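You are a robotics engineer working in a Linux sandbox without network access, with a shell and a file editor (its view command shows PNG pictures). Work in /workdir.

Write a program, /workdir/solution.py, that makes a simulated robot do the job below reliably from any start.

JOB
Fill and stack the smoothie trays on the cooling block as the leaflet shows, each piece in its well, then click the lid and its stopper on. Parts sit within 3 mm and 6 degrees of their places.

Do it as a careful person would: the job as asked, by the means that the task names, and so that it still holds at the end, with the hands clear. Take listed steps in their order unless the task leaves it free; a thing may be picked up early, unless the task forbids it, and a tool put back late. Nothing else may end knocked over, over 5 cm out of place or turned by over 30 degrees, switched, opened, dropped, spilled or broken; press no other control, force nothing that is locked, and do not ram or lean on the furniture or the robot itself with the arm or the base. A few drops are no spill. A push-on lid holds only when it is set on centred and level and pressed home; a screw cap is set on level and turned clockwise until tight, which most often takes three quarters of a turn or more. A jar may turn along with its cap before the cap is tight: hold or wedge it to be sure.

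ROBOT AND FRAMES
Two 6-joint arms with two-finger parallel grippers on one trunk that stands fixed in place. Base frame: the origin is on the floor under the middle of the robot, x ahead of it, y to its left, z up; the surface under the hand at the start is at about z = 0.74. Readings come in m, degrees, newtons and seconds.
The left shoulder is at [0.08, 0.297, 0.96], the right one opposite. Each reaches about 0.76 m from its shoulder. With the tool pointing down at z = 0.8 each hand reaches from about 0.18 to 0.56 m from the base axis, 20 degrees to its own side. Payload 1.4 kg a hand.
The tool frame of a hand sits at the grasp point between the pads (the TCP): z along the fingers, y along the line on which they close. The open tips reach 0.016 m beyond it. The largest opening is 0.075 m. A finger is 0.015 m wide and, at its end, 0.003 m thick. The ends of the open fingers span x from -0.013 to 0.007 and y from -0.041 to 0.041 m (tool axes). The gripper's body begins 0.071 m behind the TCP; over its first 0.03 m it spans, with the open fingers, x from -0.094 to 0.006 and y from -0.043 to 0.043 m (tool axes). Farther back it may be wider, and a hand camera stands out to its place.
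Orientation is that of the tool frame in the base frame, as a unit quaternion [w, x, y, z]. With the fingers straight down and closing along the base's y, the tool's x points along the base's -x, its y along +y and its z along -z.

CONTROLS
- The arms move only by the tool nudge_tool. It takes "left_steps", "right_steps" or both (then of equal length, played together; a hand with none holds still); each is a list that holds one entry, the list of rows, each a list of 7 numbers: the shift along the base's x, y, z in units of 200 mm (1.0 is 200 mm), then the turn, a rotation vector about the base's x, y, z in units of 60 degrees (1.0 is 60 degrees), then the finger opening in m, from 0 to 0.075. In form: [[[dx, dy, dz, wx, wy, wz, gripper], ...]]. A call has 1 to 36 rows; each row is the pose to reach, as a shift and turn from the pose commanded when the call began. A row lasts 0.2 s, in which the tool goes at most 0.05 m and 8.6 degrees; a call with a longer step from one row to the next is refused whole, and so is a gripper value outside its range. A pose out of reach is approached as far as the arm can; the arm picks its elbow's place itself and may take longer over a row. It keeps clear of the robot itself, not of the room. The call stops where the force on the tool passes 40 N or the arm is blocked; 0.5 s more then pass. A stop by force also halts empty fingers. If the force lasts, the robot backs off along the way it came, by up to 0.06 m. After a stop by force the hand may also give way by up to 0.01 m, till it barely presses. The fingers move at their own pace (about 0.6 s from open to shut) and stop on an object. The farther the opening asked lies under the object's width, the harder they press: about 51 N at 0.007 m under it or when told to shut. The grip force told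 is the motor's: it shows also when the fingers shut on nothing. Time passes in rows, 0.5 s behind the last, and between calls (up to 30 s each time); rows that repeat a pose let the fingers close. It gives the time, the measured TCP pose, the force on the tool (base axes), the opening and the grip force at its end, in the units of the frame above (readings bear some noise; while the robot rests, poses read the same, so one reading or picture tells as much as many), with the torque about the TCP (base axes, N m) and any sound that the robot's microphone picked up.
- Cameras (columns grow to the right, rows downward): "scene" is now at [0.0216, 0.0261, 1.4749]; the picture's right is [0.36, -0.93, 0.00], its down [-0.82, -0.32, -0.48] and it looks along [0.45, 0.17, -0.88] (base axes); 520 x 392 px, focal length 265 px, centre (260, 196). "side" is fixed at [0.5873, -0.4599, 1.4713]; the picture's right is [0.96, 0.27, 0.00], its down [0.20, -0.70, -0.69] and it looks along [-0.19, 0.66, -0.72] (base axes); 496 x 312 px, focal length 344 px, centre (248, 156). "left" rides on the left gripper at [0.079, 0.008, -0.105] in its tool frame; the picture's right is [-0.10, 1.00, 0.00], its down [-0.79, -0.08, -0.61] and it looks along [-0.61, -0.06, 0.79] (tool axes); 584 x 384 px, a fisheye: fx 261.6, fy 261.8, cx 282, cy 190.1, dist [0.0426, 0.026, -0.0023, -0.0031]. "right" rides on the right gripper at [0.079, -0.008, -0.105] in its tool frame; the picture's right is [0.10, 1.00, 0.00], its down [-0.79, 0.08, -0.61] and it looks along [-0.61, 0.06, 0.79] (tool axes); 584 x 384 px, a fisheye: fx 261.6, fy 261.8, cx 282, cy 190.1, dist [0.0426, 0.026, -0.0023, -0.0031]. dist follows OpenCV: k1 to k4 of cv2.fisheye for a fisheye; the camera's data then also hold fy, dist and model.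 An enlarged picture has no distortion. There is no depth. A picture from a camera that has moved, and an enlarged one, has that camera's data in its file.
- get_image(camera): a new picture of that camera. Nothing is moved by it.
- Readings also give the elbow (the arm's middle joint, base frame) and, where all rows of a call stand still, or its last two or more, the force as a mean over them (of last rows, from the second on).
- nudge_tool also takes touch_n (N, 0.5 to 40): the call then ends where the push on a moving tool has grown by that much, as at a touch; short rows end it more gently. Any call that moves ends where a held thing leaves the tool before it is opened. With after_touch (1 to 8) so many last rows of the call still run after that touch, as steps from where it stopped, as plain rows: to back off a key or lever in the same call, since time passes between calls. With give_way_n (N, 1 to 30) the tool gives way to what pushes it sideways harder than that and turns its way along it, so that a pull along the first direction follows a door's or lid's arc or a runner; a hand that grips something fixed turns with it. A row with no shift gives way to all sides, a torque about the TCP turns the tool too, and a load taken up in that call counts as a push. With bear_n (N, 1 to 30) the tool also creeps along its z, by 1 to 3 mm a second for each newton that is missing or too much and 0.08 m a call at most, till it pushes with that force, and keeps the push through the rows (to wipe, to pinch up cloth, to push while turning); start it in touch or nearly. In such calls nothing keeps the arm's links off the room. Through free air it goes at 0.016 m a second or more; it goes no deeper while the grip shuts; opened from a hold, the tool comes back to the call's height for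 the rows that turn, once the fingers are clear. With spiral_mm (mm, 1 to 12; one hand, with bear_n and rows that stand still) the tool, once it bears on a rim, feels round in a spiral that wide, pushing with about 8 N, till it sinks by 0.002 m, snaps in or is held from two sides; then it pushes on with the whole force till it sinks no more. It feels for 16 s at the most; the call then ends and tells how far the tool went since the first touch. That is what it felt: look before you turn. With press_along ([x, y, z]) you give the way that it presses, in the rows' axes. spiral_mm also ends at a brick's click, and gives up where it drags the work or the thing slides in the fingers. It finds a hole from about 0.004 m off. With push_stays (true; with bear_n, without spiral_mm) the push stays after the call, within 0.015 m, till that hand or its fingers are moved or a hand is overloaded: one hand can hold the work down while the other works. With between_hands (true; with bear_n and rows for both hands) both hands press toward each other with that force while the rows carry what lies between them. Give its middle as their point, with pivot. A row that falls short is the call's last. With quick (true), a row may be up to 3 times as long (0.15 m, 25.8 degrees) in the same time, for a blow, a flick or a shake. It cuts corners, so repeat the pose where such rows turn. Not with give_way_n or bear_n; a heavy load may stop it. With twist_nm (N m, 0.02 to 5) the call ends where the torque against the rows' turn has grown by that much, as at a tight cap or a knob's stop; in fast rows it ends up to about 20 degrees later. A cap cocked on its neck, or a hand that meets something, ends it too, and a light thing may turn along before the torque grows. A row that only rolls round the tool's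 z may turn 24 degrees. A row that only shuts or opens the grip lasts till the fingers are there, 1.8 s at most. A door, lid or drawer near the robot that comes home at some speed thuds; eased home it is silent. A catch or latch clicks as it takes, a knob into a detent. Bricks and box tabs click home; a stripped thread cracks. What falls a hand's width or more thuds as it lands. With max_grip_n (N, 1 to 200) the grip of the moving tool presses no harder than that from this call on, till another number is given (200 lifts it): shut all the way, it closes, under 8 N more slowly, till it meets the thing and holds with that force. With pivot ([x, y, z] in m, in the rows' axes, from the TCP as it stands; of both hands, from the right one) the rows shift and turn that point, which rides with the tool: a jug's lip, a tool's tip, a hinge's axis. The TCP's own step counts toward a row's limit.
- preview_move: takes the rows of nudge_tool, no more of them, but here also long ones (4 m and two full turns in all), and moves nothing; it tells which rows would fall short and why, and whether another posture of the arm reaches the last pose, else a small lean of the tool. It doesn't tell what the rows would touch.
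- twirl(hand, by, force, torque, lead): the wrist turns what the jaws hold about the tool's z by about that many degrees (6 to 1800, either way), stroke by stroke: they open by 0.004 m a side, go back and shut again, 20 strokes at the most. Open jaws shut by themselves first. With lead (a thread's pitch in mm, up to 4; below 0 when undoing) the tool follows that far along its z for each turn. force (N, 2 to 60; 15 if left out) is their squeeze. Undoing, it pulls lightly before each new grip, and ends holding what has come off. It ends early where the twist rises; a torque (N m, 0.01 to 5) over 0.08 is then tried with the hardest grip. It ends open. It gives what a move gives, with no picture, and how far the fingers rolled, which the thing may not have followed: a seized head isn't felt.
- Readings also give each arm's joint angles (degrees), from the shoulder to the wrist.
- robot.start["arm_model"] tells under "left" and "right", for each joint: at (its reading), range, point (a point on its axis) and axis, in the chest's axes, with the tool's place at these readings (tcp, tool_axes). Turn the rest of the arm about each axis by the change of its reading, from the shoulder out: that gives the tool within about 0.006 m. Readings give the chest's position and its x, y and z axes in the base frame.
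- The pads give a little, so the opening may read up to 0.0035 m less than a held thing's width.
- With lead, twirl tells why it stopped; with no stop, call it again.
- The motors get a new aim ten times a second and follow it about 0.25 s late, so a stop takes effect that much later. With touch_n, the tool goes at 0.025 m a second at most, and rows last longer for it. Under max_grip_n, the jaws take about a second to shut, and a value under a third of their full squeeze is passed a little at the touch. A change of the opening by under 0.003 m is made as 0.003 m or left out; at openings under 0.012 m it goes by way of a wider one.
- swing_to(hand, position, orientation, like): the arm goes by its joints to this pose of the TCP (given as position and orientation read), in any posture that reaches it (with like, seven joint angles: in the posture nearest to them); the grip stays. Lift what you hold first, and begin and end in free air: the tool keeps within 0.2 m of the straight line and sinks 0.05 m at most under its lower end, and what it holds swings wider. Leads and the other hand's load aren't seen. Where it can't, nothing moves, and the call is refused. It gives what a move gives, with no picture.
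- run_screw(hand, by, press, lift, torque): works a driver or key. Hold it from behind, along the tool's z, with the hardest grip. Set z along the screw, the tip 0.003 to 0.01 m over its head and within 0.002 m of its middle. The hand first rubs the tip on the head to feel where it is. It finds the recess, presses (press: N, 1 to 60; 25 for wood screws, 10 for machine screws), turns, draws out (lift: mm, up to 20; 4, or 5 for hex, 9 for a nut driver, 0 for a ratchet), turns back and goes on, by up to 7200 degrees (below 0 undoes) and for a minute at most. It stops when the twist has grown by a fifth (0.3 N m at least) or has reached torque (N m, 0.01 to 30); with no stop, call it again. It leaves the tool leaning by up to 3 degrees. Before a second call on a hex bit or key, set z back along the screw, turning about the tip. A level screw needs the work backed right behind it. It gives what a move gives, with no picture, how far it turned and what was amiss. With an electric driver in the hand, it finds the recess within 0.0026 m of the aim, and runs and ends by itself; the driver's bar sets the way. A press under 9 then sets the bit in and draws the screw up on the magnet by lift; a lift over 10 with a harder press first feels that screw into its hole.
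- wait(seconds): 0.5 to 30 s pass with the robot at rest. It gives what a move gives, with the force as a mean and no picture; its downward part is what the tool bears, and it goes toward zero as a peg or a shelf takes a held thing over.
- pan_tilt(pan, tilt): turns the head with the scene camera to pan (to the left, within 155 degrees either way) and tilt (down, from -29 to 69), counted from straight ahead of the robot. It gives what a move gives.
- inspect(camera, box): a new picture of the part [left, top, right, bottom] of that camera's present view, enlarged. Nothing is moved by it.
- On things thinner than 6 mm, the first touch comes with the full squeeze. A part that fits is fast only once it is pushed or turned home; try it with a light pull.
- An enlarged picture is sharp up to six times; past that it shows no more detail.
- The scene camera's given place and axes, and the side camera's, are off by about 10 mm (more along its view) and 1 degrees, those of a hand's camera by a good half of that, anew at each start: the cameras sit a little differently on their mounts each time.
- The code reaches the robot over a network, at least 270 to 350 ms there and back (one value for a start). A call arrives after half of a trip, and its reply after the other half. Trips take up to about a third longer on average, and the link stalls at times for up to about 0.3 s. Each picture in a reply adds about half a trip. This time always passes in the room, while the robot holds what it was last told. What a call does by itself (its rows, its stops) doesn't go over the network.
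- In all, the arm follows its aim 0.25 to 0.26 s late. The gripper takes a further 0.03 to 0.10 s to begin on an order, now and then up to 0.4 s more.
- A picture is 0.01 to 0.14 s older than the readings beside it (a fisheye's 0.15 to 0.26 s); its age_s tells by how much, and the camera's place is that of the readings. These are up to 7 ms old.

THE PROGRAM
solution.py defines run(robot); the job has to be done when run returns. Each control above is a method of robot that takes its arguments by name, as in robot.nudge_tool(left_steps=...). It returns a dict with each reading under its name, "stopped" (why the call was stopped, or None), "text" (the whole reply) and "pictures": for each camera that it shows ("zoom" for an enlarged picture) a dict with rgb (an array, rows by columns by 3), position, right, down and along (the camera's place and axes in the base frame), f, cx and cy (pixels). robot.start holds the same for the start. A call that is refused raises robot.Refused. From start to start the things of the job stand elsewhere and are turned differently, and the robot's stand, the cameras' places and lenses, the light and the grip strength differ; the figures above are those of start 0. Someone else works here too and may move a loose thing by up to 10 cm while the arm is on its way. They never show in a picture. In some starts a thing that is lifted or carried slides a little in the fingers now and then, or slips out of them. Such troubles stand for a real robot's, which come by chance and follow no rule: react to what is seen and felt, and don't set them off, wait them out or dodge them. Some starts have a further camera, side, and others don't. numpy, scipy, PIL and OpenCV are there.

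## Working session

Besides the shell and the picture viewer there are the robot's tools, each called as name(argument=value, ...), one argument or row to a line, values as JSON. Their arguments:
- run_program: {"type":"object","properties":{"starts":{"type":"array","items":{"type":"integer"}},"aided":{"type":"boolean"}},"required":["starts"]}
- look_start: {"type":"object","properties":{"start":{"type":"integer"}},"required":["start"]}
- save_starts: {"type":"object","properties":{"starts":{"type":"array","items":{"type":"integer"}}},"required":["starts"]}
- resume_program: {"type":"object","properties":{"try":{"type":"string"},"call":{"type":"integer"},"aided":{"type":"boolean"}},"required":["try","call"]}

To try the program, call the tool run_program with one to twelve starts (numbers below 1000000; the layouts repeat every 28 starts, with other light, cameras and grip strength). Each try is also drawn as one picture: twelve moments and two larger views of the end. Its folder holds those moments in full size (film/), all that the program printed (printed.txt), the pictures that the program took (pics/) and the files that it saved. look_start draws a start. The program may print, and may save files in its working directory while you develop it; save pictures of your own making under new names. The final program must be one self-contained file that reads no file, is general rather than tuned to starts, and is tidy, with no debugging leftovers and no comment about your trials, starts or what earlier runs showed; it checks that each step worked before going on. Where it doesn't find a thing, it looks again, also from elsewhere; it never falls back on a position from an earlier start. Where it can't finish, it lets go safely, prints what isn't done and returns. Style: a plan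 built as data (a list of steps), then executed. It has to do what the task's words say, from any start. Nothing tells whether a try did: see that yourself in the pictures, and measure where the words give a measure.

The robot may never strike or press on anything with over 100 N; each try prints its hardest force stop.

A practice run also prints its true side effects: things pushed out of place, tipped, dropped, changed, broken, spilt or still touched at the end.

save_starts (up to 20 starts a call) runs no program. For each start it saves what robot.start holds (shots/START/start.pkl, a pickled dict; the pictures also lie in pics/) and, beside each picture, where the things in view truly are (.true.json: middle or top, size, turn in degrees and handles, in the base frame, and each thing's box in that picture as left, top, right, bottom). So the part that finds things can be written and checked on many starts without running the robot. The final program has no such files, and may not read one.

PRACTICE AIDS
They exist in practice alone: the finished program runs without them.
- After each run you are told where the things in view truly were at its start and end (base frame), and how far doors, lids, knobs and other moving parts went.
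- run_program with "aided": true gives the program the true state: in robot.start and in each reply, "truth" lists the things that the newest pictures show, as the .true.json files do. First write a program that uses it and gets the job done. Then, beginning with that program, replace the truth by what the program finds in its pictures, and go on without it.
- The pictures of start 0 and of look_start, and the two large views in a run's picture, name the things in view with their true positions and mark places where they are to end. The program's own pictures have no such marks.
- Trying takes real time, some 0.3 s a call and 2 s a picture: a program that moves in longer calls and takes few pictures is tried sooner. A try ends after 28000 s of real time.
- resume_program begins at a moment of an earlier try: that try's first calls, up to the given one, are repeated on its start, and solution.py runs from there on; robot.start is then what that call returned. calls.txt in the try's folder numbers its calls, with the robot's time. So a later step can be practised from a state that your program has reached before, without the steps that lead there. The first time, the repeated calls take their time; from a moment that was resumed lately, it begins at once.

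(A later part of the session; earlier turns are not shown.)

```bash
cd /workdir; cat src/e_arm.py src/g_plan.py
```

```text
# ---------------------------------------------------------------- cameras and arms

SOFT = 1.0


class Camera:
    """Takes enlarged pictures of given places."""

    def __init__(self, robot, name):
        self.robot, self.name, self.lens = robot, name, robot.start["pictures"][name]
        self.fisheye, self.cast = self.lens.get("model") == "fisheye", np.array([-0.055, 0.04])

    def pixels(self, local):
        lens, off_axis = self.lens, norm(local[:, :2], axis=1, keepdims=True) + 1e-9
        angle = np.arctan2(off_axis, local[:, 2:]).clip(0, 1.4)
        if self.fisheye:
            radius = angle * (1 + sum(k * angle ** (2 * n + 2) for n, k in enumerate(lens["dist"])))
        else:
            radius = np.tan(angle)
        return local[:, :2] / off_axis * radius * lens["f"] + [lens["cx"], lens["cy"]]

    def enlarge(self, pose, window):
        return View(self.robot.inspect(camera=self.name, box=[int(v) for v in window])["pictures"]["zoom"], pose, self.cast)

    def look(self, pose, points):
        """A picture that shows some points; of a fisheye's field only the middle enlarges well."""
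        size = np.array(self.lens["rgb"].shape[1::-1])
        span = np.minimum(size, size.min() - 8) if self.fisheye else size
        low, high = (size - span) / 2, (size + span) / 2
        pixels = self.pixels(transform(inv(pose), points)).clip(low, high)
        half = np.clip((np.ptp(pixels, axis=0) / span).max(), size[0] / span[0] / 6, 1) * span / 2
        middle = np.clip((pixels.min(0) + pixels.max(0)) / 2, low + half, high - half)
        return self.enlarge(pose, [*(middle - half), *(middle + half)])


class Arm:
    """One arm: moves in joint space against the joints' friction, and knows where its hand and camera are."""

    DROOP = np.array([0, -0.18, -0.12, 0, 0, 0]) * DEG
    BACKLASH = np.array([0.18, 0.09, 0, 0, 0.08, 0.05]) * DEG
    STIFFNESS = np.array([80, 80, 80, 10, 10, 10])
    SOFT_STROKE = 0.0130
    PARKED = {"left": np.array([110, 5, 100, 75, 0, 0]) * DEG, "right": np.array([-100, 5, 100, 75, 0, 0]) * DEG}

    def __init__(self, robot, side):
        self.robot, self.side, self.camera = robot, side, Camera(robot, side)
        self.links, self.clicked = np.zeros(6), False
        self.read(robot.start)
        self.aim, self.anchored, self.opening, self.shut_from = self.motors, False, WIDEST, None
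        self.calibration = Calibration(ARM_BASES[side], inv(self.reading) @ camera_pose(self.camera.lens))

    def read(self, reply):
        w, *xyz = reply[f"{self.side}_orientation"]
        self.reading = frame(reply[f"{self.side}_position"], Rotation.from_quat([*xyz, w]).as_matrix())
        angles = self.angles = list(reply[f"{self.side}_joint angles"])
        mirror = 1 if self.side == "left" else -1
        self.motors = np.array([-mirror * angles[0], angles[1], angles[3], angles[4],
                                mirror * (angles[5] - 90), -mirror * angles[6]]) * DEG
        self.links = np.clip(self.links, self.motors - self.BACKLASH, self.motors + self.BACKLASH)
        self.gap, self.grip_force = reply[f"{self.side}_finger_gap"], reply[f"{self.side}_finger_force"]
        self.clicked |= any(sound in str(reply.get("heard")) for sound in ("snap", "click"))
        return reply

    @staticmethod
    def friction(joints):
        """How far each joint's aim has to lead it; the shoulder's share grows with its load."""
        load = np.sin(joints[..., SHOULDER, None]).clip(0) * (np.arange(6) == SHOULDER)
        return (np.array([0.34, 0.75, 0.80, 0.73, 0.72, 0.69]) + 1.0 * load) * DEG

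    @property
    def tool(self):
        return self.calibration.tool(self.links)

    def look(self, points):
        view = self.camera.look(self.calibration.camera(self.links), points)
        fingers = view.cover(finger_solids(self.gap) + [PALM], self.tool)
        view.hidden = ndimage.binary_dilation(fingers, iterations=int(0.0008 * view.scale(self.tool[:3, 3])) + 2)
        return view

    def find_mount(self):
        """Find where the camera sits on the hand from the outline of the fingers."""
        view = self.camera.enlarge(self.calibration.mount, (182, 90, 382, 290))
        fingers = Shape("dark", 0.05, finger_solids(self.gap, FINGER[:3]), roughness=0.00025)
        starts = frame(np.vstack([0 * X, 0.008 * np.eye(3), -0.008 * np.eye(3)]))
        found = max((fit([view], fingers, start, freedom(0.008, 0.6, 0.6), 0.016) for start in starts), key=support_of)
        self.calibration.mount = inv(found.pose) @ self.calibration.mount

    def anchor(self):
        """Command the present pose outright, so that the commanded pose is known again."""
        pose = frame(ARM_BASES[self.side]) @ forward(self.motors)
        x, y, z, w = Rotation.from_matrix(pose[:3, :3]).as_quat().tolist()
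        reply = self.robot.swing_to(hand=self.side, position=pose[:3, 3].tolist(), orientation=[w, x, y, z], like=self.angles)
        self.aim, self.anchored = self.motors, not reply["stopped"]
        self.read(reply)

    def back_off(self):
        """After a stop, lift the hand off whatever it met and anchor it anew."""
        homeward = unit((ARM_BASES[self.side] - self.reading[:3, 3]) * [1, 1, 0])
        for shift in (0.025 * Z, 0.025 * (Z + homeward), 0.025 * (Z - homeward)):
            if not self.anchored:
                self.nudge(np.outer([0.3, 0.7, 1, 1], shift), np.zeros((4, 3)))
                with suppress(self.robot.Refused):
                    self.anchor()

    def nudge(self, shifts, spins, **options):
        rows = np.c_[np.divide(shifts, 0.2), np.divide(spins, 60 * DEG), [self.opening] * len(shifts)]
        return self.read(self.robot.nudge_tool(**{f"{self.side}_steps": [rows.tolist()]}, **options))

    def send(self, aims, hold=4, **options):
        """Command a run of joint aims, split into rows of allowed length, and let the arm come to rest."""
        rows = [self.aim]
        for aim in np.clip(aims, LOWEST - SPARE, HIGHEST + SPARE):
            shift, spin = difference(forward(aim), forward(rows[-1]))
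            rows += list(np.linspace(rows[-1], aim, int(max(norm(shift) / 0.048, norm(spin) / (8.3 * DEG))) + 2)[1:])
        rows = np.array(rows[1:] + rows[-1:] * hold)
        for first in range(0, len(rows), 36):
            batch = rows[first:first + 36]
            reply = self.nudge(*difference(forward(batch), forward(self.aim)), **options)
            self.aim = batch[-1]
            if reply["stopped"] or "out of reach" in reply["text"]:
                self.anchored = False
                raise Setback(f"the {self.side} arm did not get there: {reply['stopped'] or 'out of reach'}")
        return reply

    def rest(self, hold=1, **options):
        """Aim every joint at where it stands, so that it neither pushes nor creeps."""
        return self.send([self.motors + self.DROOP if self.anchored else self.aim], hold, **options)

    def follow(self, path, **options):
        """Run through joint waypoints, each joint led by its friction and the slower wrist joints a row ahead."""
        path = np.vstack([self.motors, path])
        ahead = np.vstack([path[1:], path[-1]])
        heading = ahead - np.vstack([path[0], path[:-1]])
        aims = np.hstack([path[:, :WRIST], ahead[:, WRIST:]])
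        lead = self.friction(path) * np.tanh(heading / (0.03 * DEG))
        lead[:2, SHOULDER] *= 1.3
        return self.send(aims + self.DROOP + lead, **options)

    def without_shoulder(self, joints, target, point, radius=0.02):
        """Joint angles that bring a point of the tool to its target while the jerky shoulder stays, if it can."""
        joints, free = joints.copy(), np.arange(6) != SHOULDER
        for _ in range(3):
            poses = self.calibration.tool(joints + 1e-5 * np.eye(7, 6, -1))
            errors = np.hstack(difference(poses @ frame(point), target @ frame(point))) * [1, 1, 1, 0.025, 0.025, radius]
            joints[free] -= np.linalg.lstsq((errors[1:] - errors[0])[free].T / 1e-5, errors[0], rcond=None)[0]
        if (joints != joints.clip(LOWEST - SPARE, HIGHEST + SPARE))[[ELBOW, WRIST]].any():
            joints = self.calibration.joints(target)
        return joints.clip(LOWEST - SPARE + DEG, HIGHEST + SPARE - DEG)

    def settle(self, target, point, tolerance, rounds, radius=0.02):
        """Creep, joint by joint, until a point of the tool is within tolerance of its target. Returns the miss."""
        lead = self.friction(self.motors)
        for attempt in range(rounds + 1):
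            wanted = self.without_shoulder(self.links, target, point, radius)
            poses = self.calibration.tool(np.vstack([self.links + np.diag(wanted - self.links), wanted]))
            errors = np.hstack(difference(poses @ frame(point), self.tool @ frame(point)))
            *misses, miss = norm(errors * [1, 1, 0.6, 0.02, 0.02, radius], axis=1)
            if miss < tolerance or attempt == rounds:
                return miss
            way = np.sign(wanted - self.links) * (np.array(misses) >= min(0.55 * tolerance, max(misses)))
            goal = np.where(way, wanted + way * self.BACKLASH, self.motors)
            shares = np.linspace(0, 1, int(miss / 0.0015) + 2)[1:, None]
            shares = np.where(np.arange(6) < WRIST, shares, np.minimum(shares + shares[0], 1))
            self.send(self.motors + shares * (goal - self.motors) + way * lead + self.DROOP)
            lead = np.clip(lead + 0.35 * way * (goal - self.motors), 0, 3 * self.friction(goal))

    def glide(self, path, pace, **options):
        """Follow a fine path at the given metres per row, starting and ending gently."""
        path = np.vstack([self.motors, path])
        shifts, spins = difference(forward(path[1:]), forward(path[:-1]))
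        rows = np.r_[0, np.cumsum(np.maximum(norm(shifts, axis=1) / pace, norm(spins, axis=1) / (7 * DEG)) + 1e-9)]
        count = int(rows[-1] + 2.5)
        speeds = np.minimum(np.minimum(np.arange(count), np.arange(count)[::-1]) * 0.4 + 0.3, 1)
        marks = np.cumsum(speeds) / speeds.sum() * rows[-1]
        return self.follow(np.transpose([np.interp(marks, rows, angles) for angles in path.T]), **options)

    def rise(self, height):
        """Lift the fingertips straight up by a little."""
        self.glide([self.without_shoulder(self.motors, moved(self.tool, height * Z), TIPS)], 0.004, hold=1)

    def poise(self, target, point, height):
        """Go to a height over the target, with the shoulder already where the target needs it."""
        joints = self.without_shoulder(self.calibration.joints(target), moved(target, height * Z), point)
        self.glide([joints], 0.007)

    def drift(self, point, depth):
        """How far a point of the tool goes sideways as the shoulder alone lets it down by some depth."""
        way = transform(forward(self.motors + 1e-5 * np.eye(6)[SHOULDER]), point) - transform(forward(self.motors), point)
        return way * [1, 1, 0] * depth / -way[2]

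    def dip(self):
        """Sink by about a centimetre on the shoulder's arc, which keeps the hand's aim better than a straight path."""
        start = self.motors + self.DROOP + self.friction(self.motors) * np.eye(6)[SHOULDER]
        self.send(np.linspace(start, start + 2 * DEG * np.eye(6)[SHOULDER], 7), hold=2)

    def push(self, joints, point, force):
        """Aim past some joint angles by as much as the soft joints yield to a force through a point of the tool."""
        places = (forward(joints + 1e-5 * np.eye(7, 6, -1)) @ frame(point))[:, :3, 3]
        torques = (places[1:] - places[0]) / 1e-5 @ force
        self.send(np.linspace(self.aim, joints + self.DROOP + torques / self.STIFFNESS, 6)[1:], hold=3)

    def press(self, target, point):
        """Push straight down at the target, harder and harder, till something clicks; then ease off."""
        joints = self.calibration.joints(target)
        for force in (8, 14, 20, 26, 32, 37):
            if not self.clicked:
                self.push(joints, point, -force * Z)
        self.push(joints, point, 0 * Z)

    def open(self, opening):
        self.opening, self.shut_from = opening, None
        self.rest(hold=3)

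    def shut(self, force):
        """Shut the fingers with some force; on soft food only by a set stroke, from ever nearer till they press."""
        self.shut_from = self.opening
        for _ in range(7):
            start, self.opening = self.opening, self.opening - self.SOFT_STROKE if force == SOFT else 0.0
            self.rest(hold=9, max_grip_n=force)
            if self.grip_force > SOFT or force != SOFT:
                break
            self.opening = start - 0.0007
            self.rest(hold=3)

# ---------------------------------------------------------------- keeping clear and choosing grips

def hand_points(opening):
    """Points on the fingers, palm, camera and wrist, in the tool frame."""
    rails = [[(row[x], side * (opening / 2 + row[y]), row[0]) for row in FINGER]
             for x, y, side in product((1, 2), (3, 4), (1, -1))]
    heights = np.array([0.016, 0.012, 0.007, 0.002, -0.004, -0.01, -0.017, -0.025, -0.034, -0.044, -0.051, -0.058])
    fingers = np.array([[np.interp(-heights, -FINGER[:, 0], column) for column in np.transpose(rail)] for rail in rails])
    fingers = np.concatenate([fingers, (fingers[2:4] + fingers[6:8]) / 2]).transpose(0, 2, 1).reshape(-1, 3)
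    palm = list(product(np.linspace(-0.097, 0.01, 6), np.linspace(-0.05, 0.05, 5), [-0.053]))
    wrist = lathe([(0.032, -0.11), (0.035, -0.16), (0.05, -0.2)], 8) - TCP_ASIDE * X
    return np.vstack([fingers, palm, PALM, HAND_CAMERA, wrist, [(0.035, 0, -0.11)]])


class Terrain:
    """A height map of everything that a hand must keep clear of, widened by several margins."""

    CELL, CORNER, CELLS = 0.0015, np.array([0.1, -0.55]), (560, 960)
    PENALTIES = {0.0015: 30, 0.003: 2.5, 0.006: 0.8, 0.012: 0.25}

    def __init__(self, room, without=None):
        self.heights, self.eye, self.relays = np.full(self.CELLS, TABLE_Z, np.float32), room.eye[:3, 3], room.relays
        solids = [PLATE, transform(room.board, rectangle(BOARD_HALF, 0.011, 0)[0])]
        solids += [strip + room.board[:3, 3] for strip in LEAFLET]
        solids += [transform(thing.pose, solid) for thing in room.things if thing is not without for solid in BODIES[thing.kind]]
        for solid in sorted(solids, key=lambda solid: solid[:, 2].max()):
            outline = np.round((solid[:, :2] - self.CORNER) / self.CELL)[:, ::-1].astype(np.int32)
            cv2.fillConvexPoly(self.heights, cv2.convexHull(outline), float(max(solid[:, 2].max(), TABLE_Z)))
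        self.widened = []
        for margin in self.PENALTIES:
            cells = round(margin / self.CELL)
            disc = norm(np.mgrid[-cells:cells + 1, -cells:cells + 1], axis=0) < cells - 0.2
            self.widened.append(cv2.dilate(self.heights, disc.astype(np.uint8)).ravel())

    def cells(self, points):
        cells = ((points[..., :2] - self.CORNER) / self.CELL + 0.5).astype(int).clip(0, np.subtract(self.CELLS, 1))
        return cells @ [self.CELLS[1], 1]

    def crowding(self, poses, points):
        """A penalty for each pose that grows as the points come near things."""
        points = transform(poses, points)
        cells = self.cells(points)
        depths = [(heights[cells] - points[..., 2]).max(-1) for heights in self.widened]
        return sum(penalty * np.clip((depth + 0.002) / 0.003, 0, 1) for penalty, depth in zip(self.PENALTIES.values(), depths))

    def free_spots(self, spots, radius):
        """Those of some places that the head sees and around which the table or the board is bare, at that height."""
        cells = self.cells(spots[:, None] + np.vstack([around(0, reach) for reach in np.linspace(0, radius, 4)]))
        low, high = self.heights.ravel()[cells].min(1), self.widened[-1][cells].max(1)
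        spots = np.c_[spots[:, :2], high][(high < low + 0.001) & (high < BOARD_Z + 0.001)]
        rays = spots + np.multiply.outer(np.linspace(0.01, 0.25, 25), self.eye - spots) + around(0, 0.012)[::3, None, None]
        return spots[(self.widened[-1][self.cells(rays)] < rays[..., 2]).all((0, 1))]

    def lift_needed(self, poses, points):
        points = transform(poses, points)
        return (self.widened[-1][self.cells(points)] - points[..., 2]).max(-1)


Grip = namedtuple("Grip", "width opening force point")
GRIPS = {
    "banana": Grip(0.031, 0.011, SOFT, 0.0115 * Z),
    "apricot": Grip(0.031, 0.011, 4.0, 0.012 * Z),
    "date": Grip(0.020, 0.0116, SOFT, 0.012 * Z),
    "nut": Grip(0.020, 0.011, 4.0, 0.012 * Z),
    "stopper": Grip(0.014, 0.016, 45, 0.011 * Z),
    "lid": Grip(2 * KNOB_RADIUS, 0.016, 45, 0.0105 * Z),
    **dict.fromkeys(TRAYS, Grip(WALL, 0.019, 45, 0.006 * Z)),
}
LONG_WIDTH, FLANGE_WIDTH, OVER_RIDGE = 0.040, 0.022, 0.002
STEEP, STEEPEST = 43 * DEG, 54 * DEG
LEAN_RANGE = (-26 * DEG, 40 * DEG)
RELAY_COST, BLOCKED_COST = 5.0, 25.0
PRESSED = ("lid", "stopper")
HARD_TO_SEE_ON = {"banana": BOARD_Z, "nut": BOARD_Z, "lid": TABLE_Z}


def upright_lean(held):
    """How far the tool leans, camera side down, when a thing that it holds so is upright."""
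    return np.arctan2(-held[:, 2, 0], -held[:, 2, 2])


def holds(thing):
    """Ways to hold a thing from above: tool poses in its frame, the widths gripped and how much each is disliked."""
    kind, width = thing.kind, GRIPS[thing.kind].width
    if kind in TRAYS:
        spots = [(level((along, side * (RIM_HALF[1] - WALL / 2), -0.009)), width, 250 * along ** 2)
                 for side in (1, -1) for along in (-0.06, -0.03, 0, 0.03, 0.06)]
        spots += [(level((side * (RIM_HALF[0] - WALL / 2), along, -0.009), np.pi / 2), width, 0.5 + 250 * along ** 2)
                  for side in (1, -1) for along in (-0.03, 0, 0.03)]
    elif kind in ROUND or kind == "lid":
        rings = {"stopper": [(0.0125, width, 0), (0.002, FLANGE_WIDTH, 4)], "lid": [(0.009, width, 0)]}.get(kind, [(0, width, 0)])
        spots = [(level(height * Z, yaw), *ring) for height, *ring in rings for yaw in np.arange(0, 180, 15) * DEG]
    else:
        spots = [(np.eye(4), width, 0)] + [(turn(thing.pose[2, :3], yaw * DEG) @ turn(Z, np.pi / 2), LONG_WIDTH, 0.7 + abs(yaw) / 7)
                                           for yaw in (0, -15, 15, -25, 25)]
        spots += [(turn(X, roll * DEG), 0.017, 1.0) for roll in (-120, -60, 60, 120) if tilt_of(thing.pose) > TOPPLED]
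    skews = np.array([0, -10, 10, -20, 20, -28, 28] if kind in TRAYS else [0, -8, 8] if kind in PIECES else [0]) * DEG
    index, half_turn, skew, lean = np.array(list(product(range(len(spots)), (0, np.pi), skews, np.arange(0, 360, 7.5) * DEG))).T
    places, widths, dislikes = (np.array(column)[index.astype(int)] for column in zip(*spots))
    axes = places @ turn(Z, half_turn)
    taken, held = (axes @ turn(X, angle) @ turn(Y, np.pi - lean) for angle in (skew, skew * (kind not in TRAYS)))
    up = (thing.pose @ taken)[:, 2]
    offset = frame(-GRIPS[kind].point + 0.004 * up[:, :1] * X - np.abs(up[:, 1:2]) * widths[:, None] * 0.3 * Z)
    if kind in PIECES and thing.place[2] > USUAL_TOP["block"] or kind == "stopper" and tilt_of(thing.pose) > TOPPLED:
        offset = offset @ frame(OVER_RIDGE * up[:, :3])
    keep = -up[:, 2] > np.cos(STEEPEST)
    if kind == "stopper":
        keep &= (widths == FLANGE_WIDTH) | (np.abs(upright_lean(held) - 20 * DEG) < 78 * DEG)
    dislikes = dislikes + (skew != 0) * 1.0 + 5 * np.abs(skew) + 5 * (-up[:, 2] < np.cos(STEEP))
    return (taken @ offset)[keep], (held @ offset)[keep], widths[keep], dislikes[keep]


def pose_costs(arm, terrain, poses, opening):
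    """How awkward each tool pose is: its lean, a stretched arm, nearness to limits and to things, and a blocked view."""
    joints = arm.calibration.joints(poses)
    margin = joint_margin(joints)
    costs = np.where(margin > 0, (tilt_of(poses) / (30 * DEG)) ** 2 + 3 * np.exp(-margin.clip(0) / (5 * DEG)), np.inf)
    sight = np.linspace(0.5 * TIPS, arm.calibration.mount[:3, 3], 12)[4:]
    reachable = np.isfinite(costs)
    _, first, back = np.unique(poses[reachable].round(4) + 0.0, axis=0, return_index=True, return_inverse=True)
    crowding = [terrain.crowding(batch, hand_points(opening)) + 0.05 * terrain.crowding(batch, sight)
                for batch in np.array_split(poses[reachable][first], len(first) // 500 + 1)]
    costs[reachable] += np.concatenate(crowding)[back.ravel()]
    as_read = transform(arm.calibration.base @ forward(joints[reachable]), np.vstack([PALM, HAND_CAMERA]))
    off_plate = (as_read[..., ::2] - [PLATE_EDGE, PLATE_TOP]).max(-1).min(-1)
    costs[reachable] += BLOCKED_COST * ((0.024 - off_plate).clip(0) / 0.016) ** 2
    costs += 0.05 * joints[..., ROLL] ** 2 + 3.5 * np.exp((LOWEST - joints)[..., ELBOW] / (16 * DEG))
    costs += np.exp((joints - HIGHEST)[..., WRIST].clip(max=0) / (10 * DEG))
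    return np.where(costs < BLOCKED_COST, costs, np.inf)


def turned_copies(kind, pose):
    """The poses in which a part looks the same."""
    return pose @ turn(Z, np.arange(0, 360, 15 if kind in ROUND else 180) * DEG)


@dataclass(eq=False)
class Grasp:
    """pose: the tool's as it takes the thing; hold: the same in the thing's frame; direct: it can go to its seat so."""
    cost: float
    arm: Arm
    thing: Thing
    pose: np.ndarray
    hold: np.ndarray
    width: float
    direct: bool
    tries: int = 0

    @property
    def point(self):
        """Where the thing's origin is in the tool frame."""
        return inv(self.hold)[:3, 3]

    @property
    def opening(self):
        return self.width + GRIPS[self.thing.kind].opening

    @property
    def load(self):
        return transform(inv(self.hold), np.vstack(BODIES[self.thing.kind]))


def best_grasp(arm, terrain, thing, seat, failed=(), near=None, loyalty=1):
    """The best way for an arm to take a thing: for carrying it to its seat if that can be, else for setting it down."""
    taken, held, widths, costs = holds(thing)
    poses, onward = thing.pose @ taken, np.full(len(taken), np.inf)
    for width in set(widths):
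        rows = widths == width
        costs[rows] += pose_costs(arm, terrain, poses[rows], width + GRIPS[thing.kind].opening)
        rows &= costs < costs.min() + 12
        if rows.any() and seat is not None and not (thing.kind in PIECES and tilt_of(thing.pose) > TOPPLED):
            goals = turned_copies(thing.kind, seat) @ held[rows, None]
            onward[rows] = 1.5 * pose_costs(arm, terrain, goals, width + GRIPS[thing.kind].opening).min(1)
    onward += (thing.kind in PRESSED) * (tilt_of(held) / (24 * DEG)) ** 4 + np.where(widths == FLANGE_WIDTH, np.inf, 0)
    for pose in failed:
        shifts, spins = difference(poses, pose)
        costs += 1.5 * (norm(shifts, axis=1) < 0.02) * np.exp(-(norm(spins, axis=1) / (30 * DEG)) ** 2)
    if near is not None:
        shifts, spins = difference(poses, near)
        costs += loyalty * (np.tanh(norm(shifts, axis=1) / 0.1) + np.tanh(norm(spins, axis=1) / (20 * DEG)))
    upright = upright_lean(held)
    relay = RELAY_COST + np.minimum(7 * np.abs(upright - upright.clip(*LEAN_RANGE)) + 12 * np.abs(held[:, 2, 1]), 11)
    passed_on = arm.side == "left" or any(norm(place - thing.place) < 0.03 for place, _ in terrain.relays)
    relay += np.inf if thing.kind in TRAYS else 2 * RELAY_COST * (passed_on and tilt_of(thing.pose) < 10 * DEG)
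    best = np.argmin(costs + np.minimum(onward, relay))
    return Grasp(costs[best] + min(onward[best], relay[best]), arm, thing, poses[best], held[best], widths[best],
                 onward[best] < relay[best])


def relay_poses(grasp, room):
    """Poses in which a part can be set down for the left arm, upright or nearer to that, else as it lay; and their costs."""
    kind, up, terrain = grasp.thing.kind, grasp.thing.pose[2, :3], Terrain(room)
    size = SHAPES[kind].radius
    grid = np.array(list(product(np.arange(room.table_edge + 0.06 + size / 2, 0.52, 0.012), np.arange(-0.16, 0.3, 0.012), [0])))
    spots, costs = [], []
    for radius, cramped in ((0.032, 0), (0.02, 1), (0.01, 3)):
        free = terrain.free_spots(grid, radius + size / 2)
        awkward = sum(((norm((free - ARM_BASES[side])[:, :2], axis=1) - 0.43) / 0.08) ** 2 for side in {"left", grasp.arm.side})
        awkward = awkward + 1.5 * (np.abs(free[:, 2] - HARD_TO_SEE_ON.get(kind, 0)) < 0.005)
        awkward = awkward + 2 * np.exp((0.12 + size - norm((free - room.top.place)[:, :2], axis=1)) / 0.04)
        for index in np.argsort(awkward):
            if len(spots) < 5 + 2 * cramped and all(norm(free[index] - spot) > 0.03 for spot in spots):
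                spots, costs = [*spots, free[index]], [*costs, awkward[index] + cramped]
    leans = [lean * DEG for lean in (0, 15, 30, 42, 60)[:4 if kind in ROUND else 5] if not lean or up[2] < np.cos((lean + 30) * DEG)]
    leans += [np.arccos(up[2])] if up[2] < np.cos(15 * DEG) else []
    index, lean, yaw = np.reshape(list(product(range(len(spots)), leans, np.arange(0, 360, 15) * DEG)), (-1, 3)).T
    poses = turn(Z, yaw) @ turn(unit(np.cross(up, Z)), lean)
    poses[:, :3, 3] = np.reshape(spots, (-1, 3))[index.astype(int)] + drop_of(kind, poses)[:, None] * Z
    facing_the_arm = (unit((poses[:, :3, 3] - ARM_BASES["left"])[:, :2]) * poses[:, :2, 2]).sum(1) ** 2
    no_gain = (lean > 0) & (np.cos(lean) < up[2] + 0.01)
    unsteady = np.minimum((lean / (22 if kind in ROUND else 12) / DEG) ** 2, 6) + lean
    in_the_way = np.where(terrain.lift_needed(poses, np.vstack(BODIES[kind])) > 0.003, np.inf, 0)
    costs = np.array(costs)[index.astype(int)] + unsteady + 8 * no_gain + 2 * facing_the_arm + in_the_way
    return np.array([*poses, grasp.thing.pose]), np.r_[costs, BLOCKED_COST]


Step = namedtuple("Step", "action part onto well")


def seat_of(step, base):
    """Where a step's part belongs, for the pose of what it goes onto."""
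    if step.well:
        return base @ frame((*WELLS[step.well], WELL_FLOOR_Z + drop_of(step.part, np.eye(4))))
    return base @ frame(RISE.get(step.part, KNOB_HEIGHT) * Z)
```

```bash
cd /workdir; cat src/a_base.py src/b_parts.py; cat tools/grade.py
```

```text
"""Fill and stack the smoothie trays on the cooling block, then click the lid and its stopper on.

The head camera finds the parts by fitting their shapes to picture edges. Each arm is calibrated
against those parts with its hand camera, and every grasp and placement is aimed and checked by sight.
Poses are 4x4 matrices; lengths are in metres and angles in radians unless a name says otherwise.
"""
from collections import Counter, namedtuple
from contextlib import suppress
from dataclasses import dataclass, field
from itertools import product

import cv2
import numpy as np
from numpy.linalg import inv, norm
from scipy import ndimage
from scipy.optimize import least_squares
from scipy.spatial.transform import Rotation

DEG = np.pi / 180
X, Y, Z = np.eye(3)


class Setback(Exception):
    """A step did not work out; it may be tried again after a fresh look."""


# ---------------------------------------------------------------- geometry

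def rotation(vectors):
    vectors = np.array(vectors, float)
    return Rotation.from_rotvec(vectors.reshape(-1, 3)).as_matrix().reshape(*vectors.shape, 3)


def rotvec(matrix):
    return Rotation.from_matrix(matrix[..., :3, :3]).as_rotvec()


def frame(position=(0, 0, 0), axes=np.eye(3)):
    pose = np.zeros((*np.broadcast_shapes(np.shape(position)[:-1], np.shape(axes)[:-2]), 4, 4))
    pose[..., :3, :3], pose[..., :3, 3], pose[..., 3, 3] = axes, position, 1
    return pose


def turn(axis, angle):
    return frame(axes=rotation(np.multiply.outer(angle, axis)))


def moved(pose, shift=(0, 0, 0), spin=(0, 0, 0)):
    """The pose shifted, and turned about its own origin, in the outer frame's axes."""
    return frame(pose[..., :3, 3] + shift, rotation(spin) @ pose[..., :3, :3])


def difference(target, pose):
    """The shift and spin that take pose to target."""
    return target[..., :3, 3] - pose[..., :3, 3], rotvec(target @ inv(pose))


def transform(pose, points):
    shift = pose[:3, 3] if pose.ndim == 2 else pose[..., None, :3, 3]
    return np.asarray(points) @ np.swapaxes(pose[..., :3, :3], -1, -2) + shift


def tilt_of(pose):
    return np.arccos(np.clip(np.abs(pose[..., 2, 2]), 0, 1))


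def yaw_of(pose):
    return np.arctan2(pose[1, 0], pose[0, 0])


def level(position, yaw=0.0):
    return frame(position, rotation(Z * yaw))


def unit(vectors):
    return vectors / np.maximum(norm(vectors, axis=-1, keepdims=True), 1e-12)


def circle(radius, z, centre=(0, 0), count=24):
    """Points and outward normals of a level circle."""
    angles = np.arange(count) * 2 * np.pi / count
    normals = np.c_[np.cos(angles), np.sin(angles), np.zeros(count)]
    return normals * radius + [*centre, z], normals


def rectangle(half, corner, z, centre=(0, 0), spacing=0.005):
    """Points and outward normals of the straight sides of a level rectangle with rounded corners."""
    points, normals = [], []
    for normal in (X, Y, -X, -Y):
        along = np.cross(Z, normal)
        length = np.abs(along[:2]) @ half - corner
        for step in np.linspace(-length, length, int(2 * length / spacing) + 1):
            points.append(normal * (np.abs(normal[:2]) @ half) + along * step + [*centre, z])
            normals.append(normal)
    return np.array(points), np.array(normals)


def lathe(profile, count=24):
    return np.vstack([circle(radius, z, count=count)[0] for radius, z in profile])


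def box(low, high):
    return np.array(list(product(*zip(low, high))), float)


def tiles(low, high, size=0.04):
    """A box cut into smaller ones, side by side."""
    xs, ys = (np.linspace(low[k], high[k], int((high[k] - low[k]) / size) + 2) for k in (0, 1))
    return [box((xs[i], ys[j], low[2]), (xs[i + 1], ys[j + 1], high[2]))
            for i, j in product(range(len(xs) - 1), range(len(ys) - 1))]

# ---------------------------------------------------------------- the parts

TABLE_Z = 0.74
BOARD_Z = TABLE_Z + 0.010
RIM_HALF = np.array([0.090, 0.0625])
WALL = 0.003
BLOCK_HEIGHT = 0.030
TRAY_HEIGHT = 0.036
TRAY_PITCH = 0.031
WELL_RIDGE_Z, WELL_FLOOR_Z = -0.0253, -0.0286
WELLS = {"middle": (0, 0), "round 1": (-0.052, 0.027), "round 2": (0.052, -0.027),
         "long 1": (0.050, 0.029), "long 2": (-0.050, -0.029)}
LID_HEIGHT = 0.007
KNOB_RADIUS, KNOB_HEIGHT, HOLE_RADIUS = 0.019, 0.014, 0.0062

# Each material lies along a streak in (log R/G, log G/B), counted from the table's colour: end, end, width.
COLOURS = {
    "grey": ((-0.01, 0.01), (0.08, -0.06), 0.05),
    "wood": ((0.16, 0.22), (0.29, 0.48), 0.035),
    "banana": ((0.08, 0.17), (0.14, 0.42), 0.04),
    "nut": ((0.27, 0.22), (0.42, 0.41), 0.04),
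    "apricot": ((0.56, 0.48), (0.68, 1.08), 0.08),
    "date": ((0.22, 0.0), (0.46, 0.12), 0.055),
    "pink": ((0.30, -0.13), (0.75, -0.24), 0.08),
    "yellow": ((0.22, 0.72), (0.33, 1.85), 0.08),
    "green": ((-0.20, 0.20), (-0.67, 0.66), 0.09),
    "blue": ((-0.20, -0.33), (-0.80, -0.62), 0.12),
}


@dataclass(eq=False)
class Shape:
    """A part's look: convex solids seen by their outline, and level edges that are bright on their inner side."""
    colour: str
    radius: float
    solids: list = field(default_factory=list)
    edges: list = field(default_factory=list)
    roughness: float = 0.00018


def inward(edge):
    return edge[0], -edge[1]


def rim_edges():
    return [rectangle(RIM_HALF, 0.008, 0), inward(rectangle(RIM_HALF - WALL, 0.006, 0))]


def well_edges():
    edges = []
    for name, centre in WELLS.items():
        if name.startswith("long"):
            edges += [rectangle((0.0240, 0.0140), 0.006, WELL_RIDGE_Z, centre, 0.007),
                      inward(rectangle((0.0218, 0.0118), 0.004, WELL_RIDGE_Z, centre, 0.007))]
        else:
            edges += [circle(0.0194, WELL_RIDGE_Z, centre, 16), inward(circle(0.0172, WELL_RIDGE_Z, centre, 16))]
    return edges


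def mirrored(profile):
    return profile + [(radius, -z) for radius, z in profile if z]


OBLONG = np.array([(x, size * side * y, size * z) for side in (1, -1)
                   for size, x in mirrored([(1, 0), (0.96, 0.006), (0.82, 0.0146), (0.39, 0.020)])
                   for y, z in mirrored([(0.010, 0.0005), (0.0072, 0.0055), (0.003, 0.008)])])
SHAPES = {
    "block": Shape("blue", 0.11, edges=rim_edges()),
    "yellow tray": Shape("yellow", 0.11, edges=rim_edges() + well_edges()),
    "green tray": Shape("green", 0.11, edges=rim_edges() + well_edges()),
    "pink tray": Shape("pink", 0.11, edges=rim_edges() + well_edges()),
    "lid": Shape("grey", 0.11, edges=[rectangle(RIM_HALF, 0.008, 0, spacing=0.003), circle(KNOB_RADIUS, KNOB_HEIGHT - 0.001),
                                      inward(circle(HOLE_RADIUS, KNOB_HEIGHT - 0.0008))]),
    "banana": Shape("banana", 0.018, [lathe(mirrored([(0.0149, 0.0077), (0.0132, 0.010)]))],
                    [circle(0.0148, 0.0077, count=40), circle(0.0132, 0.010, count=60)], 0.0004),
    "apricot": Shape("apricot", 0.017, [lathe(mirrored([(0.015, 0.001), (0.0143, 0.0038), (0.0108, 0.008)]))], [], 0.0003),
    "date": Shape("date", 0.021, [OBLONG * [1, 0.955, 1]], [], 0.0003),
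    "nut": Shape("nut", 0.021, [OBLONG * 1.005], [], 0.0003),
    "stopper": Shape("blue", 0.016, [lathe([(0.011, 0), (0.011, 0.00325), (0.00725, 0.0053)]),
                                     lathe([(0.00725, 0.003), (0.0069, 0.0153), (0.0061, 0.016)]),
                                     lathe([(0.0046, -0.0053), (0.0059, -0.0041), (0.0059, 0.001)])]),
}
KNOB_RINGS = [circle(radius, z, count=60) for radius, z in ((KNOB_RADIUS, -KNOB_HEIGHT), (KNOB_RADIUS, -0.0014), (0.0176, 0), (0.0073, 0))]
KNOB = Shape("grey", KNOB_RADIUS, edges=KNOB_RINGS + [inward(ring) for ring in KNOB_RINGS], roughness=0.00012)
TRAYS = ("yellow tray", "green tray", "pink tray")
PIECES = ("banana", "apricot", "date", "nut")
SMALL = (*PIECES, "stopper")
ROUND = ("banana", "apricot", "stopper")
TOPPLED = 48 * DEG
TOPPLED_REST = {"banana": [79], "apricot": [75], "date": [64], "nut": [64], "stopper": [40, 109]}


def tray_body(height, floor_z):
    (long, short), body = RIM_HALF, tiles((*-RIM_HALF, -height), (*RIM_HALF, floor_z))
    walls = tiles((-long, short - WALL, floor_z), (long, short, 0)) + tiles((long - WALL, -short, floor_z), (long, short, 0))
    return body + walls + [wall * [-1, -1, 1] for wall in walls]


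# The room that each part takes up, as convex solids.
BODIES = {
    **{kind: SHAPES[kind].solids for kind in PIECES},
    "stopper": SHAPES["stopper"].solids + [lathe([(0.005, -0.0063), (0.006, 0)])],
    **{kind: tray_body(TRAY_HEIGHT, WELL_FLOOR_Z) for kind in TRAYS},
    "block": tray_body(BLOCK_HEIGHT, -0.0055),
    "lid": tiles((*-RIM_HALF, -LID_HEIGHT), (*RIM_HALF, 0)) + [lathe([(KNOB_RADIUS, 0), (KNOB_RADIUS, KNOB_HEIGHT)])],
    "holder": [lathe([(0.011, -0.004), (0.011, 0.004)])],
}

# Cross-sections of a finger in the tool frame: z, least x, greatest x, inner and outer face beyond the pad.
FINGER = np.array([(0.016, -0.0054, 0.0060, 0.0, 0.00275), (-0.0118, -0.0298, 0.0065, 0.00016, 0.0074),
                   (-0.044, -0.058, 0.0070, 0.00036, 0.0204), (-0.058, -0.092, 0.0070, 0.0004, 0.027)])
TIPS = np.array([0, 0, 0.016])
WIDEST = 0.075
PALM = box((-0.094, -0.047, -0.087), (0.007, 0.047, -0.054))
HAND_CAMERA = lathe([(0.0, -0.092), (0.021, -0.098), (0.026, -0.115)], 8) + 0.079 * X


def finger_solids(gap, sections=FINGER):
    rings = [[(x, gap / 2 + y, z) for x in (low, high) for y in faces] for z, low, high, *faces in sections]
    return [np.vstack(pair) * [1, side, 1] for pair in zip(rings, rings[1:]) for side in (1, -1)]




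# ---------------------------------------------------------------- the surroundings

BOARD_HALF = np.array([0.164, 0.144])
USUAL_TOP = {"block": TABLE_Z + BLOCK_HEIGHT, "lid": BOARD_Z + LID_HEIGHT, **dict.fromkeys(TRAYS, BOARD_Z + TRAY_HEIGHT)}
FLOOR_Z = {"block": -0.0055, **dict.fromkeys(TRAYS, WELL_FLOOR_Z), "lid": 0.0}
RISE = {"block": 0.0, **dict.fromkeys(TRAYS, TRAY_PITCH), "lid": 0.004}
FOOT = {**dict.fromkeys(TRAYS, 0.005), "lid": 0.003, "stopper": 0.0053}
HEAD_POSES = [(18, 58), (-25, 55), (50, 55)]

# The plate that carries the arms, and the leaflet that leans back behind the board (from the board's middle).
PLATE_EDGE, PLATE_TOP = 0.16, 0.87
PLATE = box((-0.2, -0.42, TABLE_Z), (PLATE_EDGE, 0.42, PLATE_TOP))
LEAFLET = [box((0.185 + 0.54 * z, 0.05, z), (0.2 + 0.54 * z, 0.49, z + 0.02)) for z in np.arange(0, 0.3, 0.02)]
from lib import *
import re,os
def grade(d,verbose=True):
    C,N=notes(d);M=[(n,k['msg']) for n,k in N if 'msg' in k];seen={};fl={}
    for c in C:
        T=c[2].get('truth') or []
        for t in T:
            if t['size'][0]>.15 or 'stopper' in t['name']:fl[t['name'].split()[0] if 'lid' not in t['name'] else 'lid']=t
        for tr in TRAYS:
            t=[t for t in T if t['name'].startswith(tr.split()[0])]
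            if not t:continue
            P=level(t[0]['centre'],t[0]['yaw']*DEG)
            for wl,kind in FILLINGS[tr].items():
                for p in T:
                    l=transform(inv(P),p['centre'])-[*WELLS[wl],-.001 if kind=='banana' else -.003]
                    if kind in p['name'] and norm(l)<.012:seen[tr,wl]=(norm(l)*1e3,abs((p['yaw']-t[0]['yaw']+90)%180-90)*(kind not in ROUND),min(p['tilt'],180-p['tilt']))
    S=np.array(list(seen.values())).reshape(-1,3);last=[c[2] for c in C if 'time_s' in c[2]][-1]
    ch=['cooling','yellow','green','pink','lid','vent'];rel=' '.join(''.join(f'{v:+.0f}' for v in (np.subtract(fl[b]['centre'],fl[a]['centre'])*1e3-[0,0,z])) for a,b,z in zip(ch,ch[1:],(28,31,31,25,16)) if a in fl and b in fl)
    V={}
    for n,k in N:
        if k.get('who')=='sits':V[tuple((k['seat'][:3,3]/.02).round())]=dif(k['pose'],k['seat'])*[1,1,1,0,0,k['kind'] not in ROUND]
    V=np.array(list(V.values())).reshape(-1,6)
    print(f"{d} calls {len(C)} t {last['time_s']:.0f} snaps {sum('snap' in str(c[2].get('heard')) for c in C)} thuds {[n for n,c in enumerate(C) if 'thud' in str(c[2].get('heard'))]}"+(f" | true {len(S)} off {np.median(S[:,0]):.1f}/{S[:,0].max():.1f} yaw {S[:,1].max():.0f} tilt {S[:,2].max():.0f} | {rel}" if len(S) else '')+(f" | seen {norm(V[:,:3],axis=1).max():.1f}mm {abs(V[:,5]).max():.1f}deg" if len(V) else ''))
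    P=[(n,m[6:]) for n,m in M if m.startswith('PRINT')];prev=None
    for n,m in P:
        m=re.sub(r'the (left|right) arm did not get there: stopped in row \d+ |; the commanded pose.*|the | tray| in the','',m)
        m=m[:90] if 'Traceback' not in m and 'File' not in m else m[-400:]
        if verbose:print(f'\n    {n} {m}' if m!=prev and prev else f'    {n} {m}' if not prev else f' ,{n}',end='')
        prev=m
    print()
if __name__=='__main__':
    for r in sys.argv[1:]:
        for d in sorted(glob.glob(f'runs/{r}*'),key=lambda s:int(s.split('start')[1])):os.system(f'rm -rf {d}/pics');grade(d[5:])
```

View /workdir/start0/pics/000_scene.png

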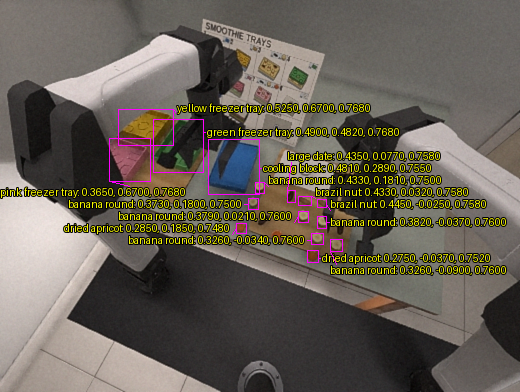

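```bash
cd /workdir; cat tools/t25.py; ls shots | tr '\n' ' '
```

```text
from t19 import *
# replay the start-up surveys of recorded runs
for d in sorted(sum((glob.glob(f'runs/{p}*') for p in sys.argv[1:]),[])):
    d=d[5:];C,N=head(d,75);n,st=[(m,k['state']) for m,k in N if 'state' in k][0];room,arms=world(st);old=room.table_edge
    I=[i for i in range(n+1) if C[i][0]=='inspect' and C[i][1]['camera']=='scene'];W=lambda i:C[i][1]['box'][2]-C[i][1]['box'][0];o=max(i for i in I if W(i)>W(I[0])-20)
    room.overview=viewof(C,o,room.eye,st['cast']);room.table_edge=0;room.find_board()
    F=distinct([t for i in I if i>o+5 for t in room.find_small(viewof(C,i,room.eye,st['cast'])) if t.support>.35])
    print(d[:3],d[9:],f'{old:.3f} {room.table_edge:.3f}',*[k[:3]+str(sorted([round(t.support*100) for t in F if t.kind==k])[::-1][max(m-1,0):m+1]).replace(' ','')+str(sum(t.kind==k for t in F)-m or '') for k,m in zip(SMALL,(6,3,4,2,1))])
0 1 10 11 12 13 14 15 16 17 18 19 2 20 21 22 23 24 25 26 27 28 29 3 30 31 4 5 56 57 6 7 8 84 85 9 
```

save_starts(
  starts=[1013,2047,3301,5120,7777,10007,23456,40961,65003,88888,120011,250000,314159,420420,555001,654321,700123,812345,900009,999331],
)

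```text
shots/1013: start.pkl, pics/000_scene.true.json, pics/000_right.true.json, pics/000_left.true.json, pics/000_side.true.json
shots/2047: start.pkl, pics/000_scene.true.json, pics/000_right.true.json, pics/000_left.true.json, pics/000_side.true.json
shots/3301: start.pkl, pics/000_scene.true.json, pics/000_right.true.json, pics/000_left.true.json, pics/000_side.true.json
shots/5120: start.pkl, pics/000_scene.true.json, pics/000_right.true.json, pics/000_left.true.json, pics/000_side.true.json
shots/7777: start.pkl, pics/000_scene.true.json, pics/000_right.true.json, pics/000_left.true.json, pics/000_side.true.json
shots/10007: start.pkl, pics/000_scene.true.json, pics/000_right.true.json, pics/000_left.true.json, pics/000_side.true.json
shots/23456: start.pkl, pics/000_scene.true.json, pics/000_right.true.json, pics/000_left.true.json, pics/000_side.true.json
shots/40961: start.pkl, pics/000_scene.true.json, pics/000_right.true.json, pics/000_left.true.json, pics/000_side.true.json
shots/65003: start.pkl, pics/000_scene.true.json, pics/000_right.true.json, pics/000_left.true.json, pics/000_side.true.json
shots/88888: start.pkl, pics/000_scene.true.json, pics/000_right.true.json, pics/000_left.true.json, pics/000_side.true.json
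shots/120011: start.pkl, pics/000_scene.true.json, pics/000_right.true.json, pics/000_left.true.json, pics/000_side.true.json
shots/250000: start.pkl, pics/000_scene.true.json, pics/000_right.true.json, pics/000_left.true.json, pics/000_side.true.json
shots/314159: start.pkl, pics/000_scene.true.json, pics/000_right.true.json, pics/000_left.true.json, pics/000_side.true.json
shots/420420: start.pkl, pics/000_scene.true.json, pics/000_right.true.json, pics/000_left.true.json, pics/000_side.true.json
shots/555001: start.pkl, pics/000_scene.true.json, pics/000_right.true.json, pics/000_left.true.json, pics/000_side.true.json
shots/654321: start.pkl, pics/000_scene.true.json, pics/000_right.true.json, pics/000_left.true.json, pics/000_side.true.json
shots/700123: start.pkl, pics/000_scene.true.json, pics/000_right.true.json, pics/000_left.true.json, pics/000_side.true.json
shots/812345: start.pkl, pics/000_scene.true.json, pics/000_right.true.json, pics/000_left.true.json, pics/000_side.true.json
shots/900009: start.pkl, pics/000_scene.true.json, pics/000_right.true.json, pics/000_left.true.json, pics/000_side.true.json
shots/999331: start.pkl, pics/000_scene.true.json, pics/000_right.true.json, pics/000_left.true.json, pics/000_side.true.json
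```

```bash
cd /workdir; tools/r <<'E'
import cv2,numpy as np
S=[1013, 2047, 3301, 5120, 7777, 10007, 23456, 40961, 65003, 88888, 120011, 250000, 314159, 420420, 555001, 654321, 700123, 812345, 900009, 999331]
I=[]
for s in S:
    im=cv2.imread(f'shots/{s}/pics/000_scene.png');im=cv2.resize(im,(364,274),interpolation=cv2.INTER_AREA);cv2.putText(im,f'{s} {s%28}',(4,268),0,.5,(0,255,255),1);I.append(im)
cv2.imwrite('v/a.png',np.vstack([np.hstack(I[i:i+5]) for i in range(0,20,5)]))
E
```

```text
(no output)
```

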